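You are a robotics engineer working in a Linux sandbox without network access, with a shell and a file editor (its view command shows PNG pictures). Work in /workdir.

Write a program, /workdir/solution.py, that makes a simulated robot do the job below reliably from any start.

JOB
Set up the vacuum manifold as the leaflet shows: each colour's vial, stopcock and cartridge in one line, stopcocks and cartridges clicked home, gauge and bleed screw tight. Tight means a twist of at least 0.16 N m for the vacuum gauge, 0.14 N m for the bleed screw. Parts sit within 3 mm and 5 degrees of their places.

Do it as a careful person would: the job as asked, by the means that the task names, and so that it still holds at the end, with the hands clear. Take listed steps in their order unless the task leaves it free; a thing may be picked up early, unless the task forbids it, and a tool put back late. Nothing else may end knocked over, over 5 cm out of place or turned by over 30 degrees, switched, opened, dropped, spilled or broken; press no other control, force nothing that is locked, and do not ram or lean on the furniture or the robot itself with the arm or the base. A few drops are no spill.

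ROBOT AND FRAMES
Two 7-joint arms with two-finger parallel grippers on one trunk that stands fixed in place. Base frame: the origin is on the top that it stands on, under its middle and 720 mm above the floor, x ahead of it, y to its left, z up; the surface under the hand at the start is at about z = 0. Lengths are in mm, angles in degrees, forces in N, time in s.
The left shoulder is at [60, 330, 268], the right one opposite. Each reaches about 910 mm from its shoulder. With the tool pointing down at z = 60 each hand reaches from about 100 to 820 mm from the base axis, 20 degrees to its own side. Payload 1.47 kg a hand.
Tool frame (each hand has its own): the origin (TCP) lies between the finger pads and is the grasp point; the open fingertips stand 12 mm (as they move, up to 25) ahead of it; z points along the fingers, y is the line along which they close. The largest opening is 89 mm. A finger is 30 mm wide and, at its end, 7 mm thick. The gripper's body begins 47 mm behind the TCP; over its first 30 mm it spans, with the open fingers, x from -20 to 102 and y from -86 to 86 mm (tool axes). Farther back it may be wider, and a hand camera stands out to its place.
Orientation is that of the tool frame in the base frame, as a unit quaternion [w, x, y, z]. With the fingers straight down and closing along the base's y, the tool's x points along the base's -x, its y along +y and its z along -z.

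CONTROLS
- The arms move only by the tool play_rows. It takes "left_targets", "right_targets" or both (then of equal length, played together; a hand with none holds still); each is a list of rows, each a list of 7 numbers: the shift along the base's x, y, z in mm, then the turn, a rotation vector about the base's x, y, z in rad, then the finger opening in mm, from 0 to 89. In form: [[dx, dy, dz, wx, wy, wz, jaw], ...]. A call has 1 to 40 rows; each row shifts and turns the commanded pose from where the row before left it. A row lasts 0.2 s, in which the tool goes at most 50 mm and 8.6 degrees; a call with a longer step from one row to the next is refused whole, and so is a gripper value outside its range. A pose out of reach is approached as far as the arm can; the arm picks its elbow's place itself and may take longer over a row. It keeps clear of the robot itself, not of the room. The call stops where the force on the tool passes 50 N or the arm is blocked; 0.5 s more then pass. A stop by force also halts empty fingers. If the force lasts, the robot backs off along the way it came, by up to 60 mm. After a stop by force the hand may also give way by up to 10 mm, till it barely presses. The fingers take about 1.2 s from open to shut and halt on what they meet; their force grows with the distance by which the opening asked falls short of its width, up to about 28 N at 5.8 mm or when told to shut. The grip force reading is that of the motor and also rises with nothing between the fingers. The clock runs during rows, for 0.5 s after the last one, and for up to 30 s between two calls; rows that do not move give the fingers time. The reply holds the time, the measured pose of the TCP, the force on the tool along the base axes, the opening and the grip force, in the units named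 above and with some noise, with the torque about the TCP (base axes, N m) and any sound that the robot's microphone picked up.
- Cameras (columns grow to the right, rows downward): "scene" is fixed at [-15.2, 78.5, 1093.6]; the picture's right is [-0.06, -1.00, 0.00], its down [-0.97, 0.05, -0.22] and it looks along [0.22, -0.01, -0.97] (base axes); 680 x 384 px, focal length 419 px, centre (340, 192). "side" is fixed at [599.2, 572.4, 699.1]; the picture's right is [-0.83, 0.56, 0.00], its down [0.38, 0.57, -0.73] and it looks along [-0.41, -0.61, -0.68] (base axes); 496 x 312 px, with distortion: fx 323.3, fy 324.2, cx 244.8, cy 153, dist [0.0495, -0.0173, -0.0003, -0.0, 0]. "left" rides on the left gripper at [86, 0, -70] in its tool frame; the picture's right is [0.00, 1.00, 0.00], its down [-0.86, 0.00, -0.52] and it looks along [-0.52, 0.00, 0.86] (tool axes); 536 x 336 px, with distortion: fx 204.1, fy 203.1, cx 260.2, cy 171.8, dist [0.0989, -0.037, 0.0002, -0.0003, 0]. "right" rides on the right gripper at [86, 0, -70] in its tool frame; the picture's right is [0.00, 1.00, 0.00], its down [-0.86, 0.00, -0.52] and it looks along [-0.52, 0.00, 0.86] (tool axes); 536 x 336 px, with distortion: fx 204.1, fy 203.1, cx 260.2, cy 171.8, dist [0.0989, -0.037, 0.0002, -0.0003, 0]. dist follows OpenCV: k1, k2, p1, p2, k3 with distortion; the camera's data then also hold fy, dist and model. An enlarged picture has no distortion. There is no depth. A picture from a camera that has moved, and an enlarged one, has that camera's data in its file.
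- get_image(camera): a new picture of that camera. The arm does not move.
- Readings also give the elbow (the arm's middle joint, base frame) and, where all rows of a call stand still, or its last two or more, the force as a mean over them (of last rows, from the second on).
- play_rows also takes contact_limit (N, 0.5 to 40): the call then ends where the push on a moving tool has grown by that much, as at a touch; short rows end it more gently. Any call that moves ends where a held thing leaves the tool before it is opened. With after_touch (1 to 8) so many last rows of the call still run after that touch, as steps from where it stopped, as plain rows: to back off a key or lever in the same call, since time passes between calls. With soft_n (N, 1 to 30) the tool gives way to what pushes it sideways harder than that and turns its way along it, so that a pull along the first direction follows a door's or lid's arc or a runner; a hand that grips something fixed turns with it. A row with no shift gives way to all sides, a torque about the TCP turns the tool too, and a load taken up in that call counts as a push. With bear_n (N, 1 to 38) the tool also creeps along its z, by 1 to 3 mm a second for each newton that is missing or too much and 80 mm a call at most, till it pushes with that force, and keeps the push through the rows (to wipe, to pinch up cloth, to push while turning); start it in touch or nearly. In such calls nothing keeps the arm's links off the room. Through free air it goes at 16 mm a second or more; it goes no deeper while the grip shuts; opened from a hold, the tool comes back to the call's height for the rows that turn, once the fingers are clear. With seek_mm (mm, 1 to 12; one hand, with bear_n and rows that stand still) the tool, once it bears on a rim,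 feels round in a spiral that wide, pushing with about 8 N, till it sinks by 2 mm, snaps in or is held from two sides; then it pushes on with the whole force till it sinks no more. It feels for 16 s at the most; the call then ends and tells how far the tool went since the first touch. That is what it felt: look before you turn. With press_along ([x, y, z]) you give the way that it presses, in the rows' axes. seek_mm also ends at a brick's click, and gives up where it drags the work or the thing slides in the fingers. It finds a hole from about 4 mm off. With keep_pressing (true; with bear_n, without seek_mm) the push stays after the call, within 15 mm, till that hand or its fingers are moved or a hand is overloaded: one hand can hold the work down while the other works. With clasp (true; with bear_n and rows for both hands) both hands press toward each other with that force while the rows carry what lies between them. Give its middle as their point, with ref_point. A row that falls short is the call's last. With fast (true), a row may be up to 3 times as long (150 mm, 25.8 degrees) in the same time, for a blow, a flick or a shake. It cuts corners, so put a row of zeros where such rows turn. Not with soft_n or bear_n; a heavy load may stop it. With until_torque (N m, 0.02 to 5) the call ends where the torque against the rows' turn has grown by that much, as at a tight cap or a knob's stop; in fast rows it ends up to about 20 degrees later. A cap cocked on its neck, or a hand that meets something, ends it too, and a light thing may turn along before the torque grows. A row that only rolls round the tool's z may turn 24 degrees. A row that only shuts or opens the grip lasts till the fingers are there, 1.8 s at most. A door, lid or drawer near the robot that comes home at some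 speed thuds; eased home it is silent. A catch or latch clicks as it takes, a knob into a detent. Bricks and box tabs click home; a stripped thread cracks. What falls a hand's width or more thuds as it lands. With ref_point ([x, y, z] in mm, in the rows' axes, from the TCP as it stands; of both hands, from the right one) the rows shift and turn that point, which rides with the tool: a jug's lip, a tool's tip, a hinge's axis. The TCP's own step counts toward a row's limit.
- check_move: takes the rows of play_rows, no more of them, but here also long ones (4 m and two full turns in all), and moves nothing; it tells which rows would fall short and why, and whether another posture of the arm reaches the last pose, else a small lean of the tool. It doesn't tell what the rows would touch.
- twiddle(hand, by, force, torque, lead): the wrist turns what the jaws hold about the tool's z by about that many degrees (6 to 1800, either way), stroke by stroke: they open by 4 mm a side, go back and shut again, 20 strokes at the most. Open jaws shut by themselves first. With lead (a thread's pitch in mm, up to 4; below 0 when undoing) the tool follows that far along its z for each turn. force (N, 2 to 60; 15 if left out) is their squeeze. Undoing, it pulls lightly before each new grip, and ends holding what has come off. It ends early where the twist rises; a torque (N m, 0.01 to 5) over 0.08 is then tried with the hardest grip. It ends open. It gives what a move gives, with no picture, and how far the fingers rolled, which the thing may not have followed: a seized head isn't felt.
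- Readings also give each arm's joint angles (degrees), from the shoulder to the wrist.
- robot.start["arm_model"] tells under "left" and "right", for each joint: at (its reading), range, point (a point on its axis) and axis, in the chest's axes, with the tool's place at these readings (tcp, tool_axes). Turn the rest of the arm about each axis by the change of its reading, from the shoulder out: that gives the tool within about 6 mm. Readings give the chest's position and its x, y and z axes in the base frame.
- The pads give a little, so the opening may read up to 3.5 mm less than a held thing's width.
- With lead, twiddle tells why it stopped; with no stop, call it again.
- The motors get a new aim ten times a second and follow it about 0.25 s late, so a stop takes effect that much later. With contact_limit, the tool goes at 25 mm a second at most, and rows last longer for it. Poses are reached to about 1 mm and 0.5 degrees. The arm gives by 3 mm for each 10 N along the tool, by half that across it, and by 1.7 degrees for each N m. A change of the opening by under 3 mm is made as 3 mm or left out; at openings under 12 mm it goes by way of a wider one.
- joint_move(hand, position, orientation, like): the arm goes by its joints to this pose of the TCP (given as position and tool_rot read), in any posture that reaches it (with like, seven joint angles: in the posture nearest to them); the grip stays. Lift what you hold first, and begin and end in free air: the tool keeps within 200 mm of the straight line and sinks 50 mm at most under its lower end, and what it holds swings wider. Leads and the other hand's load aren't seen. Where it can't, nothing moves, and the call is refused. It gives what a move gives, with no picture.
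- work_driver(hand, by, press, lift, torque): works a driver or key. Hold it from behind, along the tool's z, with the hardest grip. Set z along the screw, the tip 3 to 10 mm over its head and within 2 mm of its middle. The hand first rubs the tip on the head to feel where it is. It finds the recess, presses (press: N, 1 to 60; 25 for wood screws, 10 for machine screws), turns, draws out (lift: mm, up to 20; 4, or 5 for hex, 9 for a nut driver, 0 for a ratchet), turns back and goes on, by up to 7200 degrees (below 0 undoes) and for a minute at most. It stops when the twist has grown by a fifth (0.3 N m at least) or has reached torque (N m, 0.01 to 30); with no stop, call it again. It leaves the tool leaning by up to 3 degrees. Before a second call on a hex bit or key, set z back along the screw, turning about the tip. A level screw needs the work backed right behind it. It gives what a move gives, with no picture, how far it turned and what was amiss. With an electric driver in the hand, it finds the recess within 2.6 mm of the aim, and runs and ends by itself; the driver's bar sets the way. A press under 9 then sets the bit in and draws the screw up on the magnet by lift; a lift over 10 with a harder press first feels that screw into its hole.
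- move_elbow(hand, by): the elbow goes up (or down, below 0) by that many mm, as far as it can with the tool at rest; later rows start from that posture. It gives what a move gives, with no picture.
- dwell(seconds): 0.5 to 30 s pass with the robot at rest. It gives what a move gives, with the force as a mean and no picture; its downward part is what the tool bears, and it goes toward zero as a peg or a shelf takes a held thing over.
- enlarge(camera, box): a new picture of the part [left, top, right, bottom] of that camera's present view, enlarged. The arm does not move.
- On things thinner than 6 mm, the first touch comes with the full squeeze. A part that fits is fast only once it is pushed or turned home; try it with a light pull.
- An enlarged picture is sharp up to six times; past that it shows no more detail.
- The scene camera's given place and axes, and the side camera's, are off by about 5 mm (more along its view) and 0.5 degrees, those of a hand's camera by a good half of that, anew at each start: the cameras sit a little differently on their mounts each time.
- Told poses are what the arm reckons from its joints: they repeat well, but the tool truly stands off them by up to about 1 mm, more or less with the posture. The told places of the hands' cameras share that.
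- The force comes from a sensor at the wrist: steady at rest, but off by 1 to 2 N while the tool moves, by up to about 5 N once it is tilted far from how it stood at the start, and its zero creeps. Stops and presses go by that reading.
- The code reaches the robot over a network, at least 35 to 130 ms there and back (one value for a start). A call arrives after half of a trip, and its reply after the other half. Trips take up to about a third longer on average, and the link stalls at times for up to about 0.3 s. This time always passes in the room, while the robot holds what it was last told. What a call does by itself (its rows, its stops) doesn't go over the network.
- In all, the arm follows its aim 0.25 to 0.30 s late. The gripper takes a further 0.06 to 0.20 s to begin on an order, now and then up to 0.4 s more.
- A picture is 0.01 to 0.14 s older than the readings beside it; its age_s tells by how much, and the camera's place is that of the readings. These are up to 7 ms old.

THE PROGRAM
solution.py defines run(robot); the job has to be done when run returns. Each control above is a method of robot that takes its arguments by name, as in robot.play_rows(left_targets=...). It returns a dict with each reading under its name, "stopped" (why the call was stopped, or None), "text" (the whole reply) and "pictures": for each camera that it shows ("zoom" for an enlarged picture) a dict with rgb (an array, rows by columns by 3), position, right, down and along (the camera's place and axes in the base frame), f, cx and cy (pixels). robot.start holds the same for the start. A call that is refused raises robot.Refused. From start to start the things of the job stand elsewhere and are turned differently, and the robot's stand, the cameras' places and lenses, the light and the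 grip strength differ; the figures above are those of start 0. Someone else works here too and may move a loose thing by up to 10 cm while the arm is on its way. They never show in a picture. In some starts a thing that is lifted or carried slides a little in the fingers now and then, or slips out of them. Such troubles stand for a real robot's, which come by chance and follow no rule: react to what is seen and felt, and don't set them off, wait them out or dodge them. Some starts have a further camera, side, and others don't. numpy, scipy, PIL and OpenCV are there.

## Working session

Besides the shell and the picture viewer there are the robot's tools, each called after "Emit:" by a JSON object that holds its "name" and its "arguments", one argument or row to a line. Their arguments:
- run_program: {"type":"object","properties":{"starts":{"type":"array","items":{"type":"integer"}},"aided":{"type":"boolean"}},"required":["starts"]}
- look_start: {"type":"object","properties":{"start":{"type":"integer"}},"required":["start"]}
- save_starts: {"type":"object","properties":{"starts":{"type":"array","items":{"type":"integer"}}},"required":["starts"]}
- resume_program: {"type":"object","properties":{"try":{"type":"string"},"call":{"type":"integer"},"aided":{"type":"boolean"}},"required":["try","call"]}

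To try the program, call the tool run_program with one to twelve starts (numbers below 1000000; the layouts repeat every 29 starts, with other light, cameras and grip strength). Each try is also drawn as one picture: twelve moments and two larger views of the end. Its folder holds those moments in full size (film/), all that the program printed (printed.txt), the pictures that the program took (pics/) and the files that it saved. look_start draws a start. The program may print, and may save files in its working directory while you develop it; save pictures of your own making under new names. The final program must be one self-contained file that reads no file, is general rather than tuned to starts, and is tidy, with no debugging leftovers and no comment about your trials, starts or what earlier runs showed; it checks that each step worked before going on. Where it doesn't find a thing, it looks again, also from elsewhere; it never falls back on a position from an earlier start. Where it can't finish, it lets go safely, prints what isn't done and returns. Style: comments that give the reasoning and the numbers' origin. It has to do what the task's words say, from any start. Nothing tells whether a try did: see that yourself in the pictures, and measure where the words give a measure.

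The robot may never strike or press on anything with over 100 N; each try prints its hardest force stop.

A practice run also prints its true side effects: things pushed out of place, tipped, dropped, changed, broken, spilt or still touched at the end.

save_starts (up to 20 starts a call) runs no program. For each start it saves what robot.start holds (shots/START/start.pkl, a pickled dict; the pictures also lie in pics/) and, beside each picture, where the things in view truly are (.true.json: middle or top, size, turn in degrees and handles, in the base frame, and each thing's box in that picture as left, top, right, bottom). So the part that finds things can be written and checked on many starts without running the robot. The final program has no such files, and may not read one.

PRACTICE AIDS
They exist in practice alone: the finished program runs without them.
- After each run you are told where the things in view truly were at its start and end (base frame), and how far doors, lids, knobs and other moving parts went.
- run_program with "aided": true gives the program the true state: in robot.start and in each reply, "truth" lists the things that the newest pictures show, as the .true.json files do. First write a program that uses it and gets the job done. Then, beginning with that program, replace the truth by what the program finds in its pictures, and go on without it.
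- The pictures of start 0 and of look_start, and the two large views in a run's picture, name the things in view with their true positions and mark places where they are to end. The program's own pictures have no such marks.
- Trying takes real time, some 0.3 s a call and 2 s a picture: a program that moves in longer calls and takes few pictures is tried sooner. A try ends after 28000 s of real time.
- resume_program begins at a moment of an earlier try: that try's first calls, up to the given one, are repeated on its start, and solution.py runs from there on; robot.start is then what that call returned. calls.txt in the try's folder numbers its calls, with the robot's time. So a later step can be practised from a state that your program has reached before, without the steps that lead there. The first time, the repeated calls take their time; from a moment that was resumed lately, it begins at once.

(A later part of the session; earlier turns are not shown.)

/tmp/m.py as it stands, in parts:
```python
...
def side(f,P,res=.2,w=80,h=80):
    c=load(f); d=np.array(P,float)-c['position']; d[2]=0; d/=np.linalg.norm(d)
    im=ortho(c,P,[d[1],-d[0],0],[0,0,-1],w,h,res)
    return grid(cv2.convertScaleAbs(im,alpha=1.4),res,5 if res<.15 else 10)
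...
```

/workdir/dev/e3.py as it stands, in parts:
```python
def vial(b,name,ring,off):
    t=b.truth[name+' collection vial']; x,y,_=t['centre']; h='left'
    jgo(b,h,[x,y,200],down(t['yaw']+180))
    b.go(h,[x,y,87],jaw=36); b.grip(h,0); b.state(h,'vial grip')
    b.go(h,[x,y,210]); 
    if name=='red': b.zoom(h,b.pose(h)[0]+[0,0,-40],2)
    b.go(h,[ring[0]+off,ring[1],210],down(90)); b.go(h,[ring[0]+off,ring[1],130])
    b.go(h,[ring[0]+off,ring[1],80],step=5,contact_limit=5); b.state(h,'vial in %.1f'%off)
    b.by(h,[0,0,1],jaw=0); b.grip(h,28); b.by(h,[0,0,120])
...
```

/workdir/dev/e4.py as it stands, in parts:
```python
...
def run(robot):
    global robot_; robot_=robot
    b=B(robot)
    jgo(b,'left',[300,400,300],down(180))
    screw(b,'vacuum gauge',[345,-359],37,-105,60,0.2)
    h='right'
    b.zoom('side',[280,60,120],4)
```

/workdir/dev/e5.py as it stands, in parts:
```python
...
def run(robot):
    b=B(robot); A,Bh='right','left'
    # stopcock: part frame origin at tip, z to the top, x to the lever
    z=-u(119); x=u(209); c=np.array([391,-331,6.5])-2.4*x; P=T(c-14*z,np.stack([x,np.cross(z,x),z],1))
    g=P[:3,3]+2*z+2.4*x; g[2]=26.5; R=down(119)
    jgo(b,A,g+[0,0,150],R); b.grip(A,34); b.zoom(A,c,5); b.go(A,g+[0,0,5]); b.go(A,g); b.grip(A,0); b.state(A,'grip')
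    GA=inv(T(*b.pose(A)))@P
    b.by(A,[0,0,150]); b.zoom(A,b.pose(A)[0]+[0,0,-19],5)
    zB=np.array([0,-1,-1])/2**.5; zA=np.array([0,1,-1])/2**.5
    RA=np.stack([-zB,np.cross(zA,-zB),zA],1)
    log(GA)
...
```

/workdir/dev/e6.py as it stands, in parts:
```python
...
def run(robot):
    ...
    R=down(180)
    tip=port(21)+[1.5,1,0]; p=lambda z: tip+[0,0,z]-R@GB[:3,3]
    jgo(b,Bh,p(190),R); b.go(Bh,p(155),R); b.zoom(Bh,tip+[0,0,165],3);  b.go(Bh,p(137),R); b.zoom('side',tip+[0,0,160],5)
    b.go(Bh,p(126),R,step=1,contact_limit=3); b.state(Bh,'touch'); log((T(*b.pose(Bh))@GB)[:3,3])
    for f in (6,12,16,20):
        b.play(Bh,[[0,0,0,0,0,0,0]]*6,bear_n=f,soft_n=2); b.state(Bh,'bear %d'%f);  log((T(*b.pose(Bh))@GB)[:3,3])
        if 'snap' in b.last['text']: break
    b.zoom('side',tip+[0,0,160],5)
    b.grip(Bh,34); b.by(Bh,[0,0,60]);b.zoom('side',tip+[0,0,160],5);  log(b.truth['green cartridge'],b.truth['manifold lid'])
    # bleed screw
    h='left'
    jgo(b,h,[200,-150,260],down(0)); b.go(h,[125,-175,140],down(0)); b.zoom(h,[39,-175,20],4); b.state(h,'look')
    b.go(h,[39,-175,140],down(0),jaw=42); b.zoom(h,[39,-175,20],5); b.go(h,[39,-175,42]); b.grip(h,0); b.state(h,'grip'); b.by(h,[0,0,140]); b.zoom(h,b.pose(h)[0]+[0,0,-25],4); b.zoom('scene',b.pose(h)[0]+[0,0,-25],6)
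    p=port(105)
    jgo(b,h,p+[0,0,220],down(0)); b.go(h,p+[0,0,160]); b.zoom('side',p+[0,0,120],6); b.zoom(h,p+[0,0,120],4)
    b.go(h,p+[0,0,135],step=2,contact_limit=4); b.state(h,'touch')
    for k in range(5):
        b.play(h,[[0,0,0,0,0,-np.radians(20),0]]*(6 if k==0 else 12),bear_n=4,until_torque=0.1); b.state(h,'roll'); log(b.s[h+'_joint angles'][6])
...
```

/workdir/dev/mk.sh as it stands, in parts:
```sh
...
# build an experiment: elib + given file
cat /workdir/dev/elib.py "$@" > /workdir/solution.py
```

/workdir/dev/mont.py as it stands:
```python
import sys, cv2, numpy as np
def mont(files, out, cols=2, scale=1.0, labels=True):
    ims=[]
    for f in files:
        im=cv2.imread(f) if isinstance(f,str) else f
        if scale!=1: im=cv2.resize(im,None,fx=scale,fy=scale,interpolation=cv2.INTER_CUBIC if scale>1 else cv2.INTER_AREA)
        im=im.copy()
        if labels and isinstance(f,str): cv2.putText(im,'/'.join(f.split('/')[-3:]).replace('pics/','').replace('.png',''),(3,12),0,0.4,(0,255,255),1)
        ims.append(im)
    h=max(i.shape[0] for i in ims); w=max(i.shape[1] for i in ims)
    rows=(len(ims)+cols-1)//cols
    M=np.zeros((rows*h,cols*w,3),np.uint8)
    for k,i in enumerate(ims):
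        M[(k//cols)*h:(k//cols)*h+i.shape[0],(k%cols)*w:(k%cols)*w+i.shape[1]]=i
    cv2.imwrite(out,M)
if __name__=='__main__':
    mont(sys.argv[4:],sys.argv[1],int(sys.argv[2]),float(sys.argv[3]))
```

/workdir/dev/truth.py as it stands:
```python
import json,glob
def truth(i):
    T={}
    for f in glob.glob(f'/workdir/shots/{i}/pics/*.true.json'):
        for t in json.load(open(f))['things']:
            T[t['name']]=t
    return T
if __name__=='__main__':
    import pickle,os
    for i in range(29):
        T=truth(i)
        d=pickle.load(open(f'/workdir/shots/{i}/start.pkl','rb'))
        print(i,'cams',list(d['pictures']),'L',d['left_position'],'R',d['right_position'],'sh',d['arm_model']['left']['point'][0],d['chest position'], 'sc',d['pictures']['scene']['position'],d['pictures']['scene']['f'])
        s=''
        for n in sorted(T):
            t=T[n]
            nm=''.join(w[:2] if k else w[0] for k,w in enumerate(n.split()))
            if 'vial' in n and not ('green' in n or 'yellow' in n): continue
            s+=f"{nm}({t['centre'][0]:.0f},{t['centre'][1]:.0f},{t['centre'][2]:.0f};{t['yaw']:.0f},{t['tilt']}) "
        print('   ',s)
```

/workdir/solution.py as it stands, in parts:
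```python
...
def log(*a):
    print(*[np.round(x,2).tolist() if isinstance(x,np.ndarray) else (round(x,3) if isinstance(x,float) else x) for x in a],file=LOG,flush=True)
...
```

View /workdir/view/a.png

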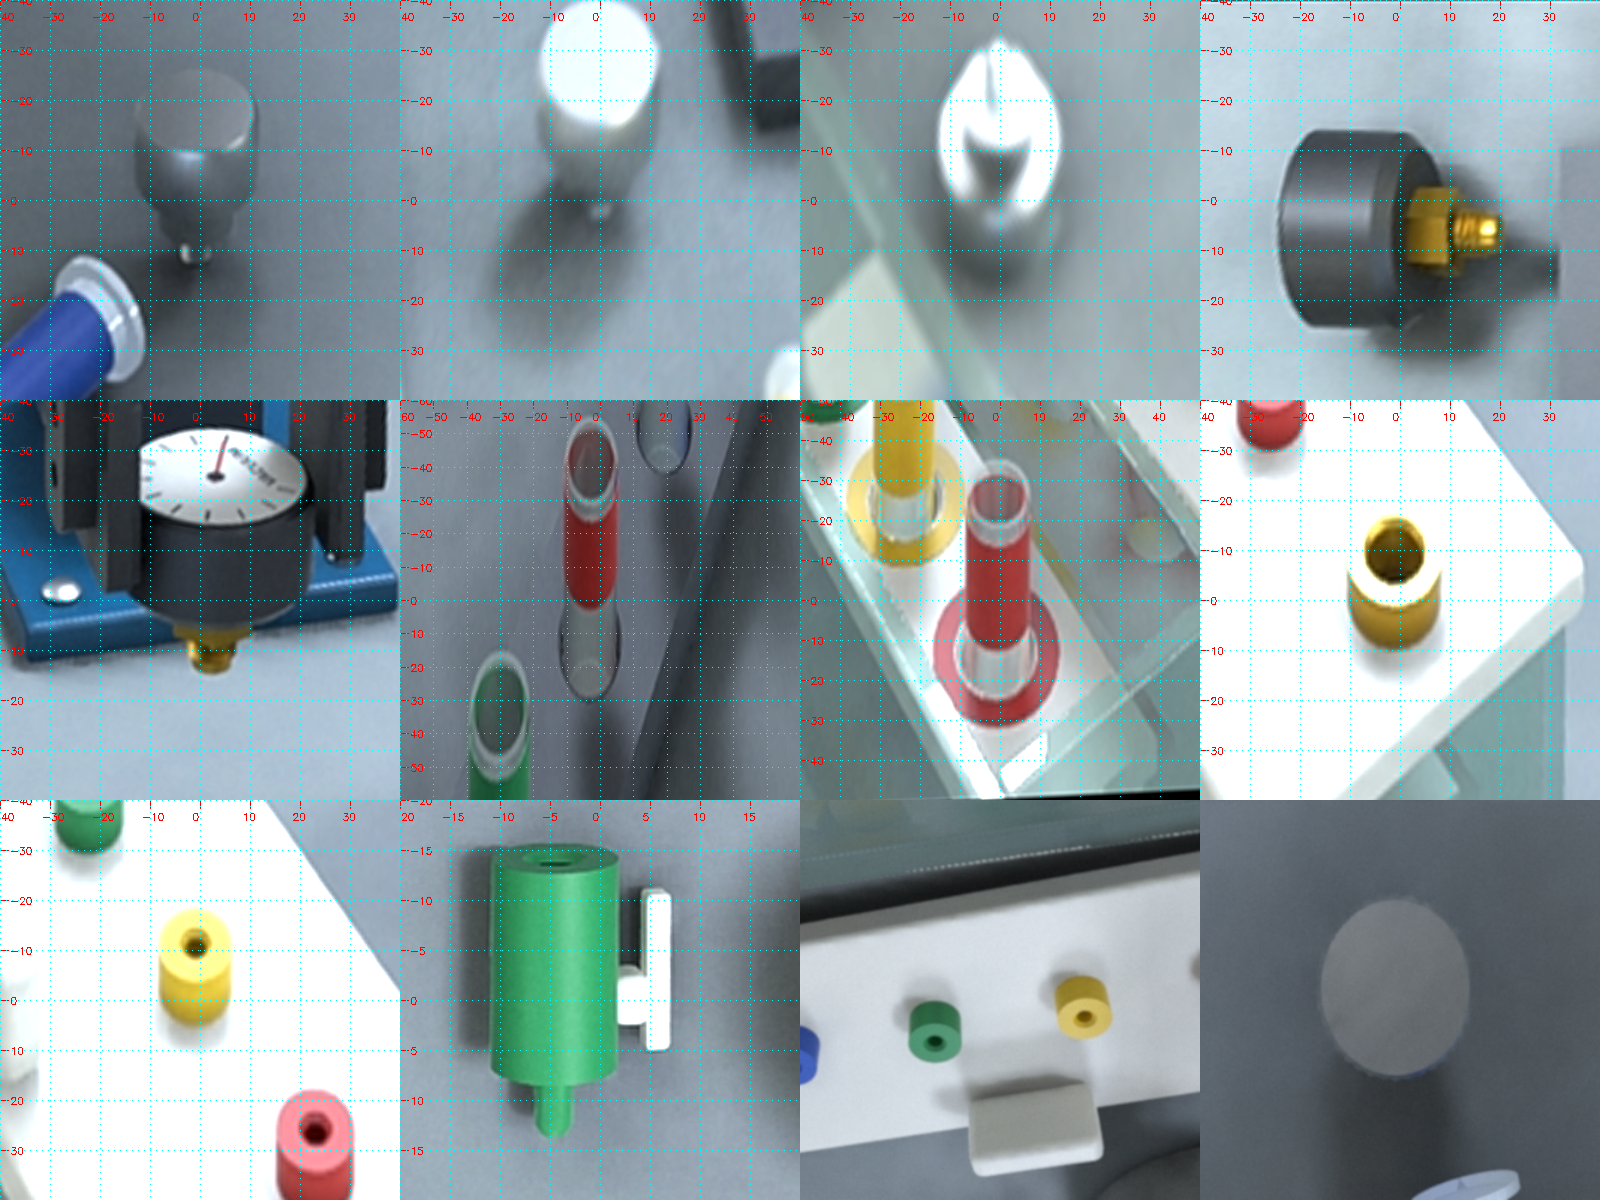

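```bash
mkdir -p /workdir/dev/src && cd /workdir/dev && cat > src/01_base.py <<'E'
"""Set up the vacuum manifold in the leaflet's order: vials, lid, gauge and bleed screw,
stopcocks, cartridges.

Each thing is a small model of boxes and cylinders. The same models are fitted to the edges in
the hand cameras' pictures and keep the hands clear of the room. A part that stands is taken from
above and set in at once; one that lies is taken across its side and passed to the other hand,
which holds it from its top. Lengths are in mm, angles in degrees, forces in N.
"""
import itertools

import cv2
import numpy as np
from scipy.spatial.transform import Rotation

X, Y, Z = np.eye(3)


class Setback(Exception):
    """A step did not work out; the part is looked for and tried anew."""


# ---------------------------------------------------------------------------------------------
# Poses, as 4 x 4 matrices
# ---------------------------------------------------------------------------------------------

def norm(v):
    return np.linalg.norm(v, axis=-1)


def unit(v):
    v = np.asarray(v, float)
    return v / np.maximum(norm(v), 1e-9)[..., None]


def turn(axis, degrees):
    return Rotation.from_rotvec(unit(axis) * np.radians(degrees)).as_matrix()


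def angle(a, b):
    return np.degrees(np.arccos(np.clip(np.sum(unit(a) * unit(b), -1), -1, 1)))


def frame(origin=(0, 0, 0), axes=np.eye(3)):
    pose = np.eye(4)
    pose[:3, :3], pose[:3, 3] = axes, origin
    return pose


def inverse(pose):
    return frame(-pose[:3, :3].T @ pose[:3, 3], pose[:3, :3].T)


def place(pose, points):
    return np.asarray(points, float) @ pose[:3, :3].T + pose[:3, 3]


def shifted(pose, step):
    return frame(pose[:3, 3] + step, pose[:3, :3])


def axes_along(z, x=(0.8, 0.6, 0.01)):
    """Axes with this z and with their x as near to the given one as can be."""
    y = unit(np.cross(z, x))
    return np.stack([np.cross(y, unit(z)), y, unit(z)], 1)


def pointing_down(yaw, lean=0):
    """Tool axes. At yaw 0 the camera is on the robot's side; a lean lifts the camera's side."""
    return turn(Z, yaw) @ np.diag([-1.0, 1, -1]) @ turn(Y, lean)


def levelled(pose, height):
    """The pose stood upright at this height, with its heading kept."""
    return frame([*pose[:2, 3], height], axes_along(Z, pose[:3, 0]))

E
cat > src/02_shapes.py <<'E'

# ---------------------------------------------------------------------------------------------
# Shapes
# ---------------------------------------------------------------------------------------------

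COLOURS = ("red", "yellow", "green", "blue")
LOOKS = COLOURS + ("white", "dark", "any")      # how a solid stands out from what is behind it

# Which stretch of a rim shows as an edge: where it bounds the solid's outline, where it faces
# the camera (a painted band's end), or wherever it is in sight (a face unlike its sides).
OUTLINE, NEAR, WHOLE = range(3)


class Solid:
    """A box, or a cylinder along z, in its thing's frame."""

    def __init__(self, x, y, z, look=None, rims=(OUTLINE, OUTLINE), round_=False, clear=False):
        low, high = np.array([x, y, z], float).T
        self.middle, self.half = (low + high) / 2, (high - low) / 2
        self.look, self.rims, self.round, self.clear = look, rims, round_, clear

    def distance(self, points):
        """Signed distance from the surface, below 0 inside."""
        q = np.abs(points - self.middle)
        if self.round:
            q = np.stack([np.hypot(q[..., 0], q[..., 1]), q[..., 2]], -1) - self.half[1:]
        else:
            q = q - self.half
        return norm(np.maximum(q, 0)) + np.minimum(q.max(-1), 0)

    def crossing(self, points, rays):
        """Where each line enters and leaves; 0.3 mm is shaved off so that own edges miss."""
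        p, half = points - self.middle, np.maximum(self.half - 0.3, 1e-3)
        rays = np.where(np.abs(rays) < 1e-6, 1e-6, rays)
        ends = (-half - p) / rays, (half - p) / rays
        enter, leave = np.minimum(*ends).max(-1), np.maximum(*ends).min(-1)
        if self.round:
            a = (rays[:, :2] ** 2).sum(1)
            b = (p[:, :2] * rays[:, :2]).sum(1) / a
            chord = np.sqrt(np.maximum(b * b - ((p[:, :2] ** 2).sum(1) - half[0] ** 2) / a, 0))
            enter, leave = np.maximum(enter, -b - chord), np.minimum(leave, -b + chord)
        return enter, leave

    def surface(self, spacing):
        counts = np.ceil(2 * self.half / spacing).astype(int) + 1
        grid = np.array(list(itertools.product(*[np.linspace(-1, 1, n) for n in counts])))
        grid = grid[np.abs(grid).max(1) > 0.999]
        if self.round:
            grid[:, :2] = unit(grid[:, :2]) * np.abs(grid[:, :2]).max(1, keepdims=True)
        return self.middle + grid * self.half

    def edges(self):
        """Edge samples: point, tangent, the two faces' normals, the outward way, the rule."""
        def spread(half):
            count = int(np.clip(half / 2, 1, 10))
            return (np.arange(count) + 0.5) / count * 2 * half - half

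        def around(count):
            return [turn(Z, 360 * k / count)[:, 0] for k in range(count)]

        if self.round:
            radius, half = self.half[1:]
            walls = [(r * radius, r) for r in around(int(np.clip(2 * radius, 6, 30)))]
            posts = [(r * radius, turn(Z, -7.5) @ r, turn(Z, 7.5) @ r) for r in around(24)]
        else:
            half, sides = self.half[2], [X, Y, -X, -Y]
            walls = [(n * self.half + t * s, n) for n, t in zip(sides, sides[1:] + sides)
                     for s in spread(abs(t @ self.half))]
            posts = [((a + b) * self.half, a, b) for a, b in zip(sides, sides[1:] + sides)]
        for end, rule in zip((-Z, Z), self.rims):
            for point, normal in walls if rule is not None else ():
                out = {OUTLINE: normal + end, NEAR: end, WHOLE: normal}[rule]
                yield self.middle + point + end * half, np.cross(Z, normal), normal, end, out, rule
        for point, a, b in posts if half > 1.5 else ():
            for s in spread(half):
                yield self.middle + point + s * Z, Z, a, b, a + b, OUTLINE


def cylinder(radius, z, look=None, rims=(OUTLINE, OUTLINE), at=(0, 0), clear=False):
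    x, y = ((c - radius, c + radius) for c in at)
    return Solid(x, y, z, look, rims, True, clear)


class Shape:
    """Solids that move as one."""

    def __init__(self, *solids):
        self.solids = solids
        corners = np.array([s.middle + k * s.half for s in solids for k in (-1, 1)])
        self.middle = (corners.min(0) + corners.max(0)) / 2
        self.radius = norm(corners.max(0) - self.middle)
        rows = [(*e, LOOKS.index(s.look)) for s in solids if s.look for e in s.edges()]
        self.edges = [np.array(column) for column in zip(*rows)]

    def distance(self, points):
        return np.min([s.distance(points) for s in self.solids], 0)

    def surface(self, spacing):
        return np.concatenate([s.surface(spacing) for s in self.solids])


class Thing:
    def __init__(self, name, shape, pose=None):
        self.name, self.shape, self.pose = name, shape, pose

    @property
    def middle(self):
        return place(self.pose, self.shape.middle)

    def distance(self, points):
        return self.shape.distance(place(inverse(self.pose), points))


# All sizes below were measured in pictures. The tank and the lid share one frame: x runs from the
# gauge's end to the bleed screw's, y toward the handle, and the places lie in one line 6 mm off
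# the middle, 42 mm apart.
LINE = {name: np.array([42.0 * k - 105, -6, 0])
        for k, name in enumerate(("gauge",) + COLOURS + ("bleed",))}
RING_HEIGHT = 41
LID_HEIGHT = 86         # the tank is 92 high and the lid's skirt sinks 6 into it
PORT_HEIGHT = 25        # over the lid's underside

TANK = Shape(
    *[Solid((-122, 122), y, (0, 92), clear=True) for y in ((-38, -35), (35, 38))],
    *[Solid(x, (-38, 38), (0, 92), clear=True) for x in ((-122, -119), (119, 122))],
    Solid((-92, 92), (-29, 17), (0, RING_HEIGHT)),
    *[cylinder(16, (RING_HEIGHT,) * 2, c, (None, WHOLE), LINE[c][:2]) for c in COLOURS])
LID = Shape(
    Solid((-118, 118), (-34, 34), (0, 6)),
    Solid((-125, 125), (-41, 41), (6, 14), "white", (None, OUTLINE)),
    Solid((-19, 19), (26, 36), (14, 38)),
    cylinder(9.5, (14, PORT_HEIGHT), "yellow", at=LINE["gauge"][:2]),
    cylinder(8, (14, PORT_HEIGHT), "dark", at=LINE["bleed"][:2]),
    *[cylinder(7.5, (14, PORT_HEIGHT), c, at=LINE[c][:2]) for c in COLOURS])
FITTINGS_HOLDER = Shape(Solid((-85, 85), (-95, 95), (0, 16), "dark"))
VIAL_HOLDER = Shape(Solid((-95, 95), (-20, 20), (0, 25), "dark"))
# A leaflet's frame lies in its face, with x along the foot and y up the slope.
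LEAFLET = Shape(Solid((-210, 210), (0, 298), (0, 0), "white", (None, WHOLE)),
                Solid((-215, 215), (0, 303), (-130, 0), clear=True))
LEAFLET_SLOPE = 63


class Part(Thing):
    """A part that is set in. Its frame starts at its lower tip, with z up its axis.

    length: from tip to top.
    spot:   how far up the axis the patch lies by which it is noticed in a picture.
    rests:  the ways it can rest on a table: its axes, and the tip's height.
    waist:  the stretch of the axis to hold it across, and its width there.
    head:   how deep the fingers reach over its top, and its width there.
    seat:   the tip's height over the table when it is home.
    """

    def __init__(self, kind, colour=None):
        self.kind, self.colour = kind, colour
        self.line = LINE[colour or kind] if kind != "lid" else np.zeros(3)
        self.leads = []
        upright, upside_down = np.eye(3), turn(X, 180)
        if kind == "vial":
            shape = Shape(cylinder(7.8, (0, 46), "any", (None, None), clear=True),
                          cylinder(8, (46, 71), colour, (OUTLINE, None)),
                          cylinder(7.9, (72, 74), "any", (None, WHOLE), clear=True))
            self.length, self.spot, self.seat = 74, 59, 8
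            self.rests = [(upright, 5), (turn(X, 90), 8)]
            self.waist, self.head = (8, 70, 16), (17, 16)
        elif kind == "stopcock":
            shape = Shape(cylinder(2, (0, 7), colour, (OUTLINE, None)),
                          cylinder(6.5, (7, 28), colour),
                          Solid((6.5, 9), (-2.5, 2.5), (11, 17)),
                          Solid((9, 11.6), (-2.5, 2.5), (8.5, 24.5), "white"))
            self.length, self.spot, self.seat = 28, 16.5, 104
            # It rolls until the lever meets the table, 20 degrees below the level.
            self.rests = [(turn(X, 90) @ turn(Z, roll), 6.5) for roll in (-20, 200)]
            self.waist, self.head = (8, 27, 18), (8, 18)
        elif kind == "cartridge":
            shape = Shape(cylinder(2, (0, 7), "white", (OUTLINE, None)),
                          cylinder(5, (7, 12)),
                          cylinder(7.75, (12, 35), "white", (None, None)),
                          cylinder(8, (35, 67), colour, (NEAR, NEAR)),
                          cylinder(7.75, (67, 70.5)),
                          cylinder(10.5, (70.5, 73), "white"))
            self.length, self.spot, self.seat = 73, 51, 125
            self.rests = [(turn(X, 87.3), 7.2), (upside_down, 73)]
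            self.waist, self.head = (13, 68, 16), (15, 21)
        elif kind == "gauge":
            shape = Shape(cylinder(4.5, (0, 9), "yellow", (OUTLINE, None)),
                          cylinder(8, (9, 17), "yellow", (OUTLINE, None)),
                          cylinder(20, (17, 36.5), "dark", (OUTLINE, None)),
                          cylinder(19.2, (36.5, 37), "white", (None, WHOLE)))
            self.length, self.spot, self.seat = 37, 32, 103.5
            self.rests = [(upright, 0), (turn(X, 90), 20), (upside_down, 37)]
            self.waist, self.head = (17, 37, 40), (13, 40)
        elif kind == "bleed":
            shape = Shape(cylinder(3.5, (0, 10), "any", (OUTLINE, None)),
                          cylinder(7.5, (10, 18), "any", (WHOLE, None)),
                          cylinder(12.3, (18, 30), "any", (WHOLE, WHOLE)))
            self.length, self.spot, self.seat = 30, 26, 103.5
            self.rests = [(upright, 0), (turn(X, 90), 12.3), (turn(X, 63), 3), (upside_down, 30)]
            self.waist, self.head = (18, 30, 25), (11, 25)
        else:
            shape, self.seat = LID, LID_HEIGHT
        titles = {"gauge": "vacuum gauge", "bleed": "bleed screw", "lid": "manifold lid"}
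        super().__init__(titles.get(kind, f"{colour} {kind}"), shape)

E
cat > src/03_vision.py <<'E'

# ---------------------------------------------------------------------------------------------
# Pictures, and fitting shapes to them
# ---------------------------------------------------------------------------------------------

def feature(rgb, look):
    """How much each pixel has this look, scaled so that a sure edge steps by about 1 or more."""
    r, g, b = rgb[..., 0], rgb[..., 1], rgb[..., 2]
    if look == "white":
        return np.log(np.minimum(np.minimum(r, g), b) + 12) / 0.12
    if look == "dark":
        return np.log(g + 12) / -0.12
    if look == "any":
        # Bare steel may match the bench in brightness, yet differ from it in tint.
        return (np.log(g + 12) + 1j * np.log((b + 12) / (r + 12))) / 0.05
    excess = {"red": lambda: (r - np.maximum(g, b) - 0.6 * np.abs(g - b)) / (r + 15) / 0.45,
              "yellow": lambda: (np.minimum(r, g) - b) / (np.maximum(r, g) + 15) / 0.5,
              "green": lambda: (g - np.maximum(r, b)) / (g + 15) / 0.35,
              "blue": lambda: (b - np.maximum(r, g)) / (b + 15) / 0.45}[look]()
    return 3 * np.clip(excess, 0, 1)


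class View:
    """An enlarged picture, which has no distortion, or several from one spot joined into one."""

    def __init__(self, pictures, camera):
        first = pictures[0]
        self.camera, self.f = camera, first["f"]
        self.told = frame(first["position"], Rotation.from_matrix(
            np.array([first["right"], first["down"], first["along"]]).T).as_matrix())
        # Each picture's corners, in pixels of the first one and from the optical axis.
        spans = [(np.array([(0, 0), p["rgb"].shape[1::-1]]) - (p["cx"], p["cy"])) * self.f / p["f"]
                 for p in pictures]
        self.centre = -np.min(spans, (0, 1))
        self.size = tuple(np.round(np.max(spans, (0, 1)) + self.centre).astype(int))
        self.rgb = np.full((*self.size[::-1], 3), np.median(first["rgb"], (0, 1)), np.float32)
        for picture, span in zip(pictures, spans):
            scale = self.f / picture["f"]
            warp = np.c_[np.eye(2) * scale, span[0] + self.centre + (scale - 1) / 2]
            cv2.warpAffine(picture["rgb"].astype(np.float32), warp, self.size, self.rgb,
                           borderMode=cv2.BORDER_TRANSPARENT)
        self.rgb = cv2.GaussianBlur(self.rgb, (0, 0), 0.7) * camera.balance(self.rgb)

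    @property
    def pose(self):
        return self.told @ self.camera.correction

    @property
    def eye(self):
        return self.pose[:3, 3]

    def pixel(self, points):
        p = place(inverse(self.pose), points)
        return self.f * p[..., :2] / np.maximum(p[..., 2:], 1) + self.centre - 0.5

    def shows(self, points):
        uv = self.pixel(points)
        return ((uv > 2) & (uv < np.array(self.size) - 3)).all(-1)

    def ray(self, pixel):
        return self.pose[:3, :3] @ unit([*(np.asarray(pixel) + 0.5 - self.centre), self.f])

    def at_height(self, ray, height):
        return self.eye + ray * (height - self.eye[2]) / min(ray[2], -1e-3)

    def sample(self, uv):
        uv = uv.astype(np.float32)      # OpenCV takes under 32768 rows at a time
        return np.concatenate([cv2.remap(self.rgb, uv[k:k + 30000], None, cv2.INTER_LINEAR,
                                         borderMode=cv2.BORDER_REPLICATE)
                               for k in range(0, len(uv), 30000)])

    def patches(self, colour):
        """Rays to the patches of a colour that have the size of a part, a port or a ring."""
        mask = (feature(self.rgb, colour) > 1.4).astype(np.uint8)
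        _, _, stats, centres = cv2.connectedComponentsWithStats(mask)
        rays = []
        for area, centre in zip(stats[1:, 4], centres[1:]):
            ray = self.ray(centre)
            depth = (self.at_height(ray, 20) - self.eye) @ self.pose[:3, 2]
            if ray[2] < -0.3 and 50 < area * (depth / self.f) ** 2 < 2500:
                rays.append(ray)
        return rays

    def outlines(self, solid, look, area, cell, yaws=(0,), count=6, sides=None):
        """Level poses at which the solid's upper rim matches edges best, by a matched filter."""
        height = solid.middle[2] + solid.half[2]
        x, y = (np.arange(low, high, cell) for low, high in area)
        ground = np.stack([*np.meshgrid(x, y, indexing="ij"), np.full((len(x), len(y)), height)], -1)
        level = feature(cv2.GaussianBlur(self.sample(self.pixel(ground)), (0, 0), 0.8), look)
        # Slopes as complex numbers; squared, they lose their sign, for rims of no known contrast.
        power = 2 if look == "any" else 1
        slopes = [2 * (np.gradient(c, axis=0) + 1j * np.gradient(c, axis=1))
                  for c in (level.real, level.imag)]
        field = sum(s ** power for s in slopes)
        field = field / (np.abs(field) + 0.5) * self.shows(ground)
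        flat = Solid(*[(-h, h) for h in solid.half], rims=(None, WHOLE), round_=solid.round)
        rim = [(e[0], e[2]) for e in flat.edges() if e[5] == WHOLE and (sides is None or sides(e[2]))]
        reach = int(norm(solid.half[:2]) / cell) + 2
        best, heading = np.zeros((2, len(x), len(y)))
        for yaw in yaws:
            kernel = np.zeros((2 * reach + 1,) * 2, complex)
            for point, normal in rim:
                i, j = np.round((turn(Z, yaw) @ point)[:2] / cell).astype(int) + reach
                kernel[i, j] += complex(*(turn(Z, yaw) @ -normal)[:2]) ** power / len(rim)
            match = sum(cv2.filter2D(np.float32(part(field)), -1, np.float32(part(kernel)),
                                     borderType=cv2.BORDER_CONSTANT) for part in (np.real, np.imag))
            heading[match > best] = yaw
            best = np.maximum(best, match)
        poses = []
        for _ in range(count):
            i, j = np.unravel_index(best.argmax(), best.shape)
            if best[i, j] < 0.2:
                break
            poses.append(frame([x[i], y[j], 0], turn(Z, heading[i, j])))
            best[max(i - reach // 2, 0):i + reach // 2, max(j - reach // 2, 0):j + reach // 2] = 0
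        return poses


def find_edges(view, shape, poses, reach):
    """Look for the shape's edges within reach of where each pose puts them.

    Gives, for each edge sample in sight: the pose's number, the point, the way across the edge,
    how far that way the picture's edge lies (mm), how sure it is (0 to 1), and the search's step.
    """
    points, tangents, face_a, face_b, outward, rules, looks = shape.edges
    axes, origins = poses[:, :3, :3], poses[:, :3, 3]
    eyes = np.einsum("hji,hj->hi", axes, view.eye - origins)
    a, b = (eyes @ n.T > (points * n).sum(1) for n in (face_a, face_b))
    h, i = np.nonzero(np.choose(rules, [a ^ b, a, a | b]))
    rays = unit(eyes[h] - points[i])
    world = np.einsum("nij,nj->ni", axes[h], points[i]) + origins[h]
    seen = view.shows(world)
    for solid in shape.solids:
        if not solid.clear:
            # No edge shows behind a solid, nor in front of one of the same colour.
            enter, leave = solid.crossing(points[i], rays)
            alike = solid.look in COLOURS and looks[i] == LOOKS.index(solid.look)
            seen &= ~((enter < leave) & ((leave > 0) | alike))
    h, i, rays, world = h[seen], i[seen], rays[seen], world[seen]
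    if not len(h):
        return h, world, world, *np.zeros((3, 0))
    across = unit(np.cross(tangents[i], rays))
    across *= np.sign((across * outward[i]).sum(1))[:, None]
    across = np.einsum("nij,nj->ni", axes[h], across)
    uv = view.pixel(world)
    per_mm = view.pixel(world + across) - uv
    step = np.maximum(reach / 4, 1.1 / np.maximum(norm(per_mm), 0.1))
    rgb = view.sample(uv[:, None] + np.arange(-5, 6)[:, None] * (per_mm * step[:, None])[:, None])
    drop = np.zeros((len(h), 9))
    for k in np.unique(looks[i]):
        level = feature(rgb[looks[i] == k], LOOKS[k])
        change = level[:, :-2] - level[:, 2:]
        drop[looks[i] == k] = np.abs(change) if LOOKS[k] == "any" else np.maximum(change, 0)
    # Take the nearest clear peak, so that a strong edge close by doesn't draw a faint one away.
    offsets = np.arange(-4, 5)
    padded = np.pad(drop, ((0, 0), (1, 1)))
    peaks = (drop >= padded[:, :-2]) & (drop >= padded[:, 2:])
    pick = (peaks * np.tanh(drop / 1.5) * (1 - 0.03 * offsets ** 2)).argmax(1)
    left, peak, right = (padded[np.arange(len(h)), pick + k] for k in range(3))
    fine = 0.5 * (right - left) / np.maximum(2 * peak - left - right, 1e-6)
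    return h, world, across, (offsets[pick] + fine) * step, np.minimum(peak, 1), step


FREE = (30, 30, 30, 40, 40, 40)             # how far a fit may stray: mm along, degrees round x, y, z
LEVEL = (30, 30, 0.05, 0.05, 0.05, 40)      # for what rests on the table


def fit(views, shape, poses, stray=FREE, axes=np.eye(3), reaches=(5, 5, 3, 2, 1.2)):
    """Move all these poses till the shape's edges lie on the pictures'; gives (score, pose).

    The score is the share of the edges that are met. stray is meant along and round axes.
    """
    poses = np.array(poses, float).reshape(-1, 4, 4)
    both = np.kron(np.eye(2), axes)
    prior = both @ np.diag(np.r_[stray[:3], np.radians(stray[3:])] ** -2.0) @ both.T
    strayed = np.zeros((len(poses), 6))
    for stage, reach in enumerate((*reaches, 1.2)):
        count = len(poses)
        middles = poses[:, :3, :3] @ shape.middle + poses[:, :3, 3]
        h, points, across, offset, sure, step = map(
            np.concatenate, zip(*[find_edges(v, shape, poses, reach) for v in views]))
        met = sure ** 2 / (1 + (offset / np.maximum(step, 0.45)) ** 4)
        # The added count marks down a pose that leaves only a few edges in sight.
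        score = np.bincount(h, met, count) / (np.bincount(h, minlength=count) + 3 * len(views))
        if stage == len(reaches):
            return score.max(), poses[score.argmax()]
        # Neighbouring samples err alike, so each counts as good to a few steps only.
        weight = sure ** 2 / (1 + (offset / (2 * step)) ** 2) ** 2 / (2 * step) ** 2
        slope = np.c_[across, np.cross(points - middles[h], across)]
        sums = np.zeros((count, 6, 7))
        np.add.at(sums, h, (weight[:, None] * slope)[:, :, None] * np.c_[slope, offset][:, None])
        move = np.linalg.solve(sums[:, :, :6] + prior, sums[:, :, 6:] - prior @ strayed[..., None])[..., 0]
        strayed += move
        poses[:, :3, :3] = Rotation.from_rotvec(move[:, 3:]).as_matrix() @ poses[:, :3, :3]
        poses[:, :3, 3] = middles + move[:, :3] - poses[:, :3, :3] @ shape.middle
        if stage >= 1:      # carry only the better half on
            keep = np.argsort(-score)[:max(4, count // 2)]
            poses, strayed = poses[keep], strayed[keep]

E
cat > build.py <<'E'
"""build.py [final] [extra files...] -> /workdir/solution.py"""
import sys,glob,re
def source(final=False,extra=(),upto=None):
    out=[]
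    for f in sorted(glob.glob('/workdir/dev/src/*.py'))+list(extra):
        if upto and f.split('/')[-1][:2].isdigit() and int(f.split('/')[-1][:2])>upto: continue
        out.append(open(f).read())
    s=''.join(out)
    if final:
        s=re.sub(r'(?ms)^[ ]*# DEV<.*?# DEV>\n','',s)
        s=re.sub(r'(?m)^.*# DEV$\n','',s)
        s=re.sub(r'\n{4,}','\n\n\n',s).rstrip()+'\n'
    return s
def load(upto=None):
    import types
    src=source(upto=upto); open('/tmp/sol_dev.py','w').write(src)
    m=types.ModuleType('sol'); exec(compile(src,'/tmp/sol_dev.py','exec'),m.__dict__); return m
if __name__=='__main__':
    a=sys.argv[1:]; final='final' in a
    open('/workdir/solution.py','w').write(source(final,[x for x in a if x!='final']))
E
cat > vt.py <<'E'
# offline vision tools
import sys,glob,json,numpy as np,cv2,time
sys.path.insert(0,'/workdir/dev')
import build,geo
from mont import mont
from truth import truth
S=build.load()
class Cam:
    def __init__(s): s.correction=np.eye(4); s.gain=None
    def balance(s,rgb):
        if s.gain is None:
            m=np.median(rgb,(0,1)); s.gain=(m.mean()/m*[.94,1,1.04]).astype(np.float32)
        return s.gain
def view(files,cam=None):
    if isinstance(files,str): files=[files]
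    return S.View([geo.load(f) for f in files],cam or Cam())
def draw(v,shape,pose,size=300,span=None,gain=1.2):
    c=S.place(pose,shape.middle); uv=v.pixel(c); mm=(c-v.eye)@v.pose[:3,2]/v.f
    span=span or 2.3*shape.radius; k=size/(span/mm)
    M=np.array([[k,0,size/2-k*uv[0]],[0,k,size/2-k*uv[1]]])
    im=np.clip(cv2.warpAffine(v.rgb,M,(size,size),flags=cv2.INTER_CUBIC)*gain,0,255).astype(np.uint8)[...,::-1].copy()
    h,p,ac,off,sure,step=S.find_edges(v,shape,pose[None],1.2)
    for q,o,s,st in zip(v.pixel(p),off,sure,step):
        met=s*s/(1+(o/max(st,.45))**4)
        cv2.circle(im,tuple(np.round((M@[*q,1])*8).astype(int)),9,(255,255,0) if met>.5 else (255,0,255),-1,cv2.LINE_AA,3)
    return im
def label(im,t):
    cv2.putText(im,t,(2,12),0,0.42,(0,255,255),1); return im
E
cat > /tmp/t1.py <<'E'
import sys; sys.path.insert(0,'/workdir/dev')
from vt import *
def resting(v,part,ray):
    H=[]
    for R,h in part.rests:
        for yaw in range(0,360,30) if abs(R[2,2])<.9 else (0,):
            A=S.turn(S.Z,yaw)@R; s=A[:,2]*part.spot
            H.append(S.frame(v.at_height(ray,h+s[2])-s,A))
    return H
st=int(sys.argv[1]); P=f'/workdir/runs/011_start{st}/pics/'
cl,cr=Cam(),Cam()
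V=[view([P+'%03d_zoom.png'%i for i in r],c) for r,c in((range(5,11),cl),(range(12,18),cr),(range(21,27),cr))]
T=truth(st); ims=[]
t0=time.time()
for kind in('vial','stopcock','cartridge','gauge','bleed'):
  for c in S.COLOURS if kind not in('gauge','bleed') else (None,):
    part=S.Part(kind,c); res=[]
    for k,v in enumerate(V):
        if c: rays=v.patches(c)
        else:
            sol=part.shape.solids[-1]
            rays=[S.unit(p[:3,3]+[0,0,part.length]-v.eye) for p in v.outlines(sol,'any',((-40,660),(-680,760)),1.25,count=10)]
        for r in rays:
            res.append((*S.fit([v],part.shape,resting(v,part,r),S.LEVEL),k))
    res.sort(key=lambda r:-r[0])
    t=T.get(part.name.replace(' vial',' collection vial')); tc=np.array(t['centre']) if t else np.zeros(3)
    print(part.name,' '.join('%.2f%s'%(s,'*' if S.norm(S.place(p,part.shape.middle)-tc)<12 else '') for s,p,k in res[:7]),len(res))
    ims.append(label(draw(V[res[0][2]],part.shape,res[0][1],260),part.name))
print(time.time()-t0)
mont(ims,'/workdir/view/a.png',6)
E
cd /workdir && python /tmp/t1.py 11
```

```text
red vial 0.64 0.59* 0.56 0.55* 0.53 0.49* 0.48 25
yellow vial 0.58* 0.52 0.48 0.43* 0.42 0.41 0.40 34
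green vial 0.61 0.58 0.55* 0.50 0.42 0.39 0.38 12
blue vial 0.51 0.49* 0.45 0.43 0.43 0.41* 0.40 16
red stopcock 0.74* 0.57* 0.43 0.42 0.41 0.41 0.39 25
yellow stopcock 0.74* 0.66* 0.50* 0.48 0.43 0.43 0.42 34
green stopcock 0.79* 0.43 0.39 0.37 0.35* 0.33 0.32 12
blue stopcock 0.64* 0.63* 0.48 0.37 0.34 0.34 0.33 16
red cartridge 0.74* 0.73* 0.68* 0.40 0.36 0.33 0.32 25
yellow cartridge 0.78* 0.76* 0.75* 0.50 0.43 0.34 0.33 34
green cartridge 0.78 0.65* 0.46 0.30 0.26 0.25 0.21 12
blue cartridge 0.78* 0.75* 0.39 0.37 0.29 0.29 0.27 16
vacuum gauge 0.39 0.29* 0.28 0.27 0.27 0.26* 0.25 30
bleed screw 0.74* 0.73 0.73 0.72 0.70* 0.67 0.67 30
5.360193967819214
```

View /workdir/view/a.png

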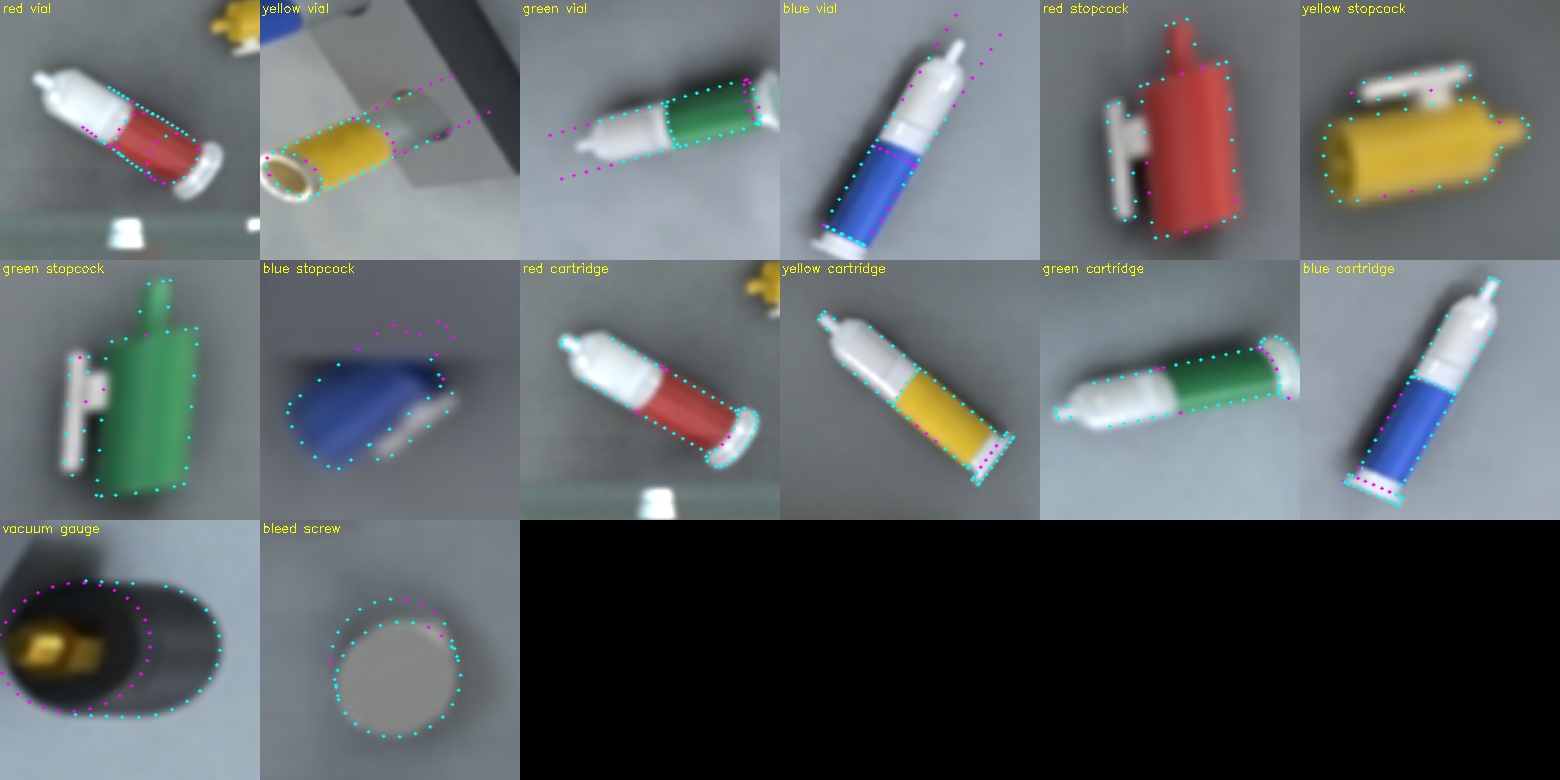

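```bash
cd /workdir
python - <<'E'
import pickle
d=pickle.load(open('shots/0/start.pkl','rb'))
print([k for k in d]); print(d['arm_model']['left'].keys()); print({k:(v if k!='rgb' else v.shape) for k,v in d['pictures']['left'].items()})
import numpy as np
for i in range(29):
    d=pickle.load(open(f'shots/{i}/start.pkl','rb')); p=d['pictures']['left']; q=d['pictures']['right']
    from scipy.spatial.transform import Rotation as R
    w=d['left_tool_rot']; A=R.from_quat(w[1:]+w[:1]).as_matrix()
    if i%4==0: print(i,p['rgb'].shape,p['f'],p['cx'],p['cy'],p.get('dist'),q['f'],np.round(A.T@(np.array(p['position'])-d['left_position']),1),np.round(A.T@p['along'],3))
print(d['arm_model']['left']['range'])
E
```

```text
['stopped', 'text', 'time', 'left_position', 'left_tool_rot', 'left_ft_force', 'left_wrist_torque', 'left_finger_gap', 'left_gripper_force', 'left_joint angles', 'left_elbow', 'right_position', 'right_tool_rot', 'right_ft_force', 'right_wrist_torque', 'right_finger_gap', 'right_gripper_force', 'right_joint angles', 'right_elbow', 'chest position', 'chest axes', 'pictures', 'arm_model']
dict_keys(['at', 'range', 'point', 'axis', 'slides', 'tcp', 'tool_axes'])
{'position': array([282.1, 132. , 407.9]), 'right': array([ 0.0022,  1.    , -0.0026]), 'down': array([ 8.551e-01, -5.000e-04,  5.184e-01]), 'along': array([ 0.5184, -0.0034, -0.8551]), 'f': 204.1, 'cx': 260.2, 'cy': 171.8, 'fy': 203.1, 'dist': array([ 0.0989, -0.037 ,  0.0002, -0.0003,  0.    ]), 'model': 'radial', 'age_s': 0.017, 'rgb': (336, 536, 3)}
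0 (336, 536, 3) 204.1 260.2 171.8 [ 0.0989 -0.037   0.0002 -0.0003  0.    ] 204.1 [ 86.8  -0.3 -70.6] [-0.517 -0.001  0.856]
4 (336, 536, 3) 204.1 260.2 171.8 [ 0.0989 -0.037   0.0002 -0.0003  0.    ] 204.1 [ 86.5  -0.3 -70.3] [-0.516 -0.001  0.856]
8 (336, 536, 3) 204.1 260.2 171.8 [ 0.0989 -0.037   0.0002 -0.0003  0.    ] 204.1 [ 86.6  -0.2 -70.2] [-0.518 -0.001  0.855]
12 (336, 536, 3) 204.1 260.2 171.8 [ 0.0989 -0.037   0.0002 -0.0003  0.    ] 204.1 [ 86.2  -0.1 -70.2] [-0.516  0.001  0.857]
16 (336, 536, 3) 204.1 260.2 171.8 [ 0.0989 -0.037   0.0002 -0.0003  0.    ] 204.1 [ 86.2   0.2 -70.6] [-0.517 -0.     0.856]
20 (336, 536, 3) 204.1 260.2 171.8 [ 0.0989 -0.037   0.0002 -0.0003  0.    ] 204.1 [ 86.3  -0.2 -70.3] [-0.516 -0.002  0.856]
24 (336, 536, 3) 204.1 260.2 171.8 [ 0.0989 -0.037   0.0002 -0.0003  0.    ] 204.1 [ 86.2   0.  -70.3] [-0.516 -0.001  0.856]
28 (336, 536, 3) 204.1 260.2 171.8 [ 0.0989 -0.037   0.0002 -0.0003  0.    ] 204.1 [ 86.2   0.2 -70.5] [-0.516  0.     0.856]
[[-175.0, 175.0], [-116.0, 118.0], [-175.0, 175.0], [-3.0, 181.0], [-175.0, 175.0], [-95.0, 178.0], [-175.0, 175.0]]
```

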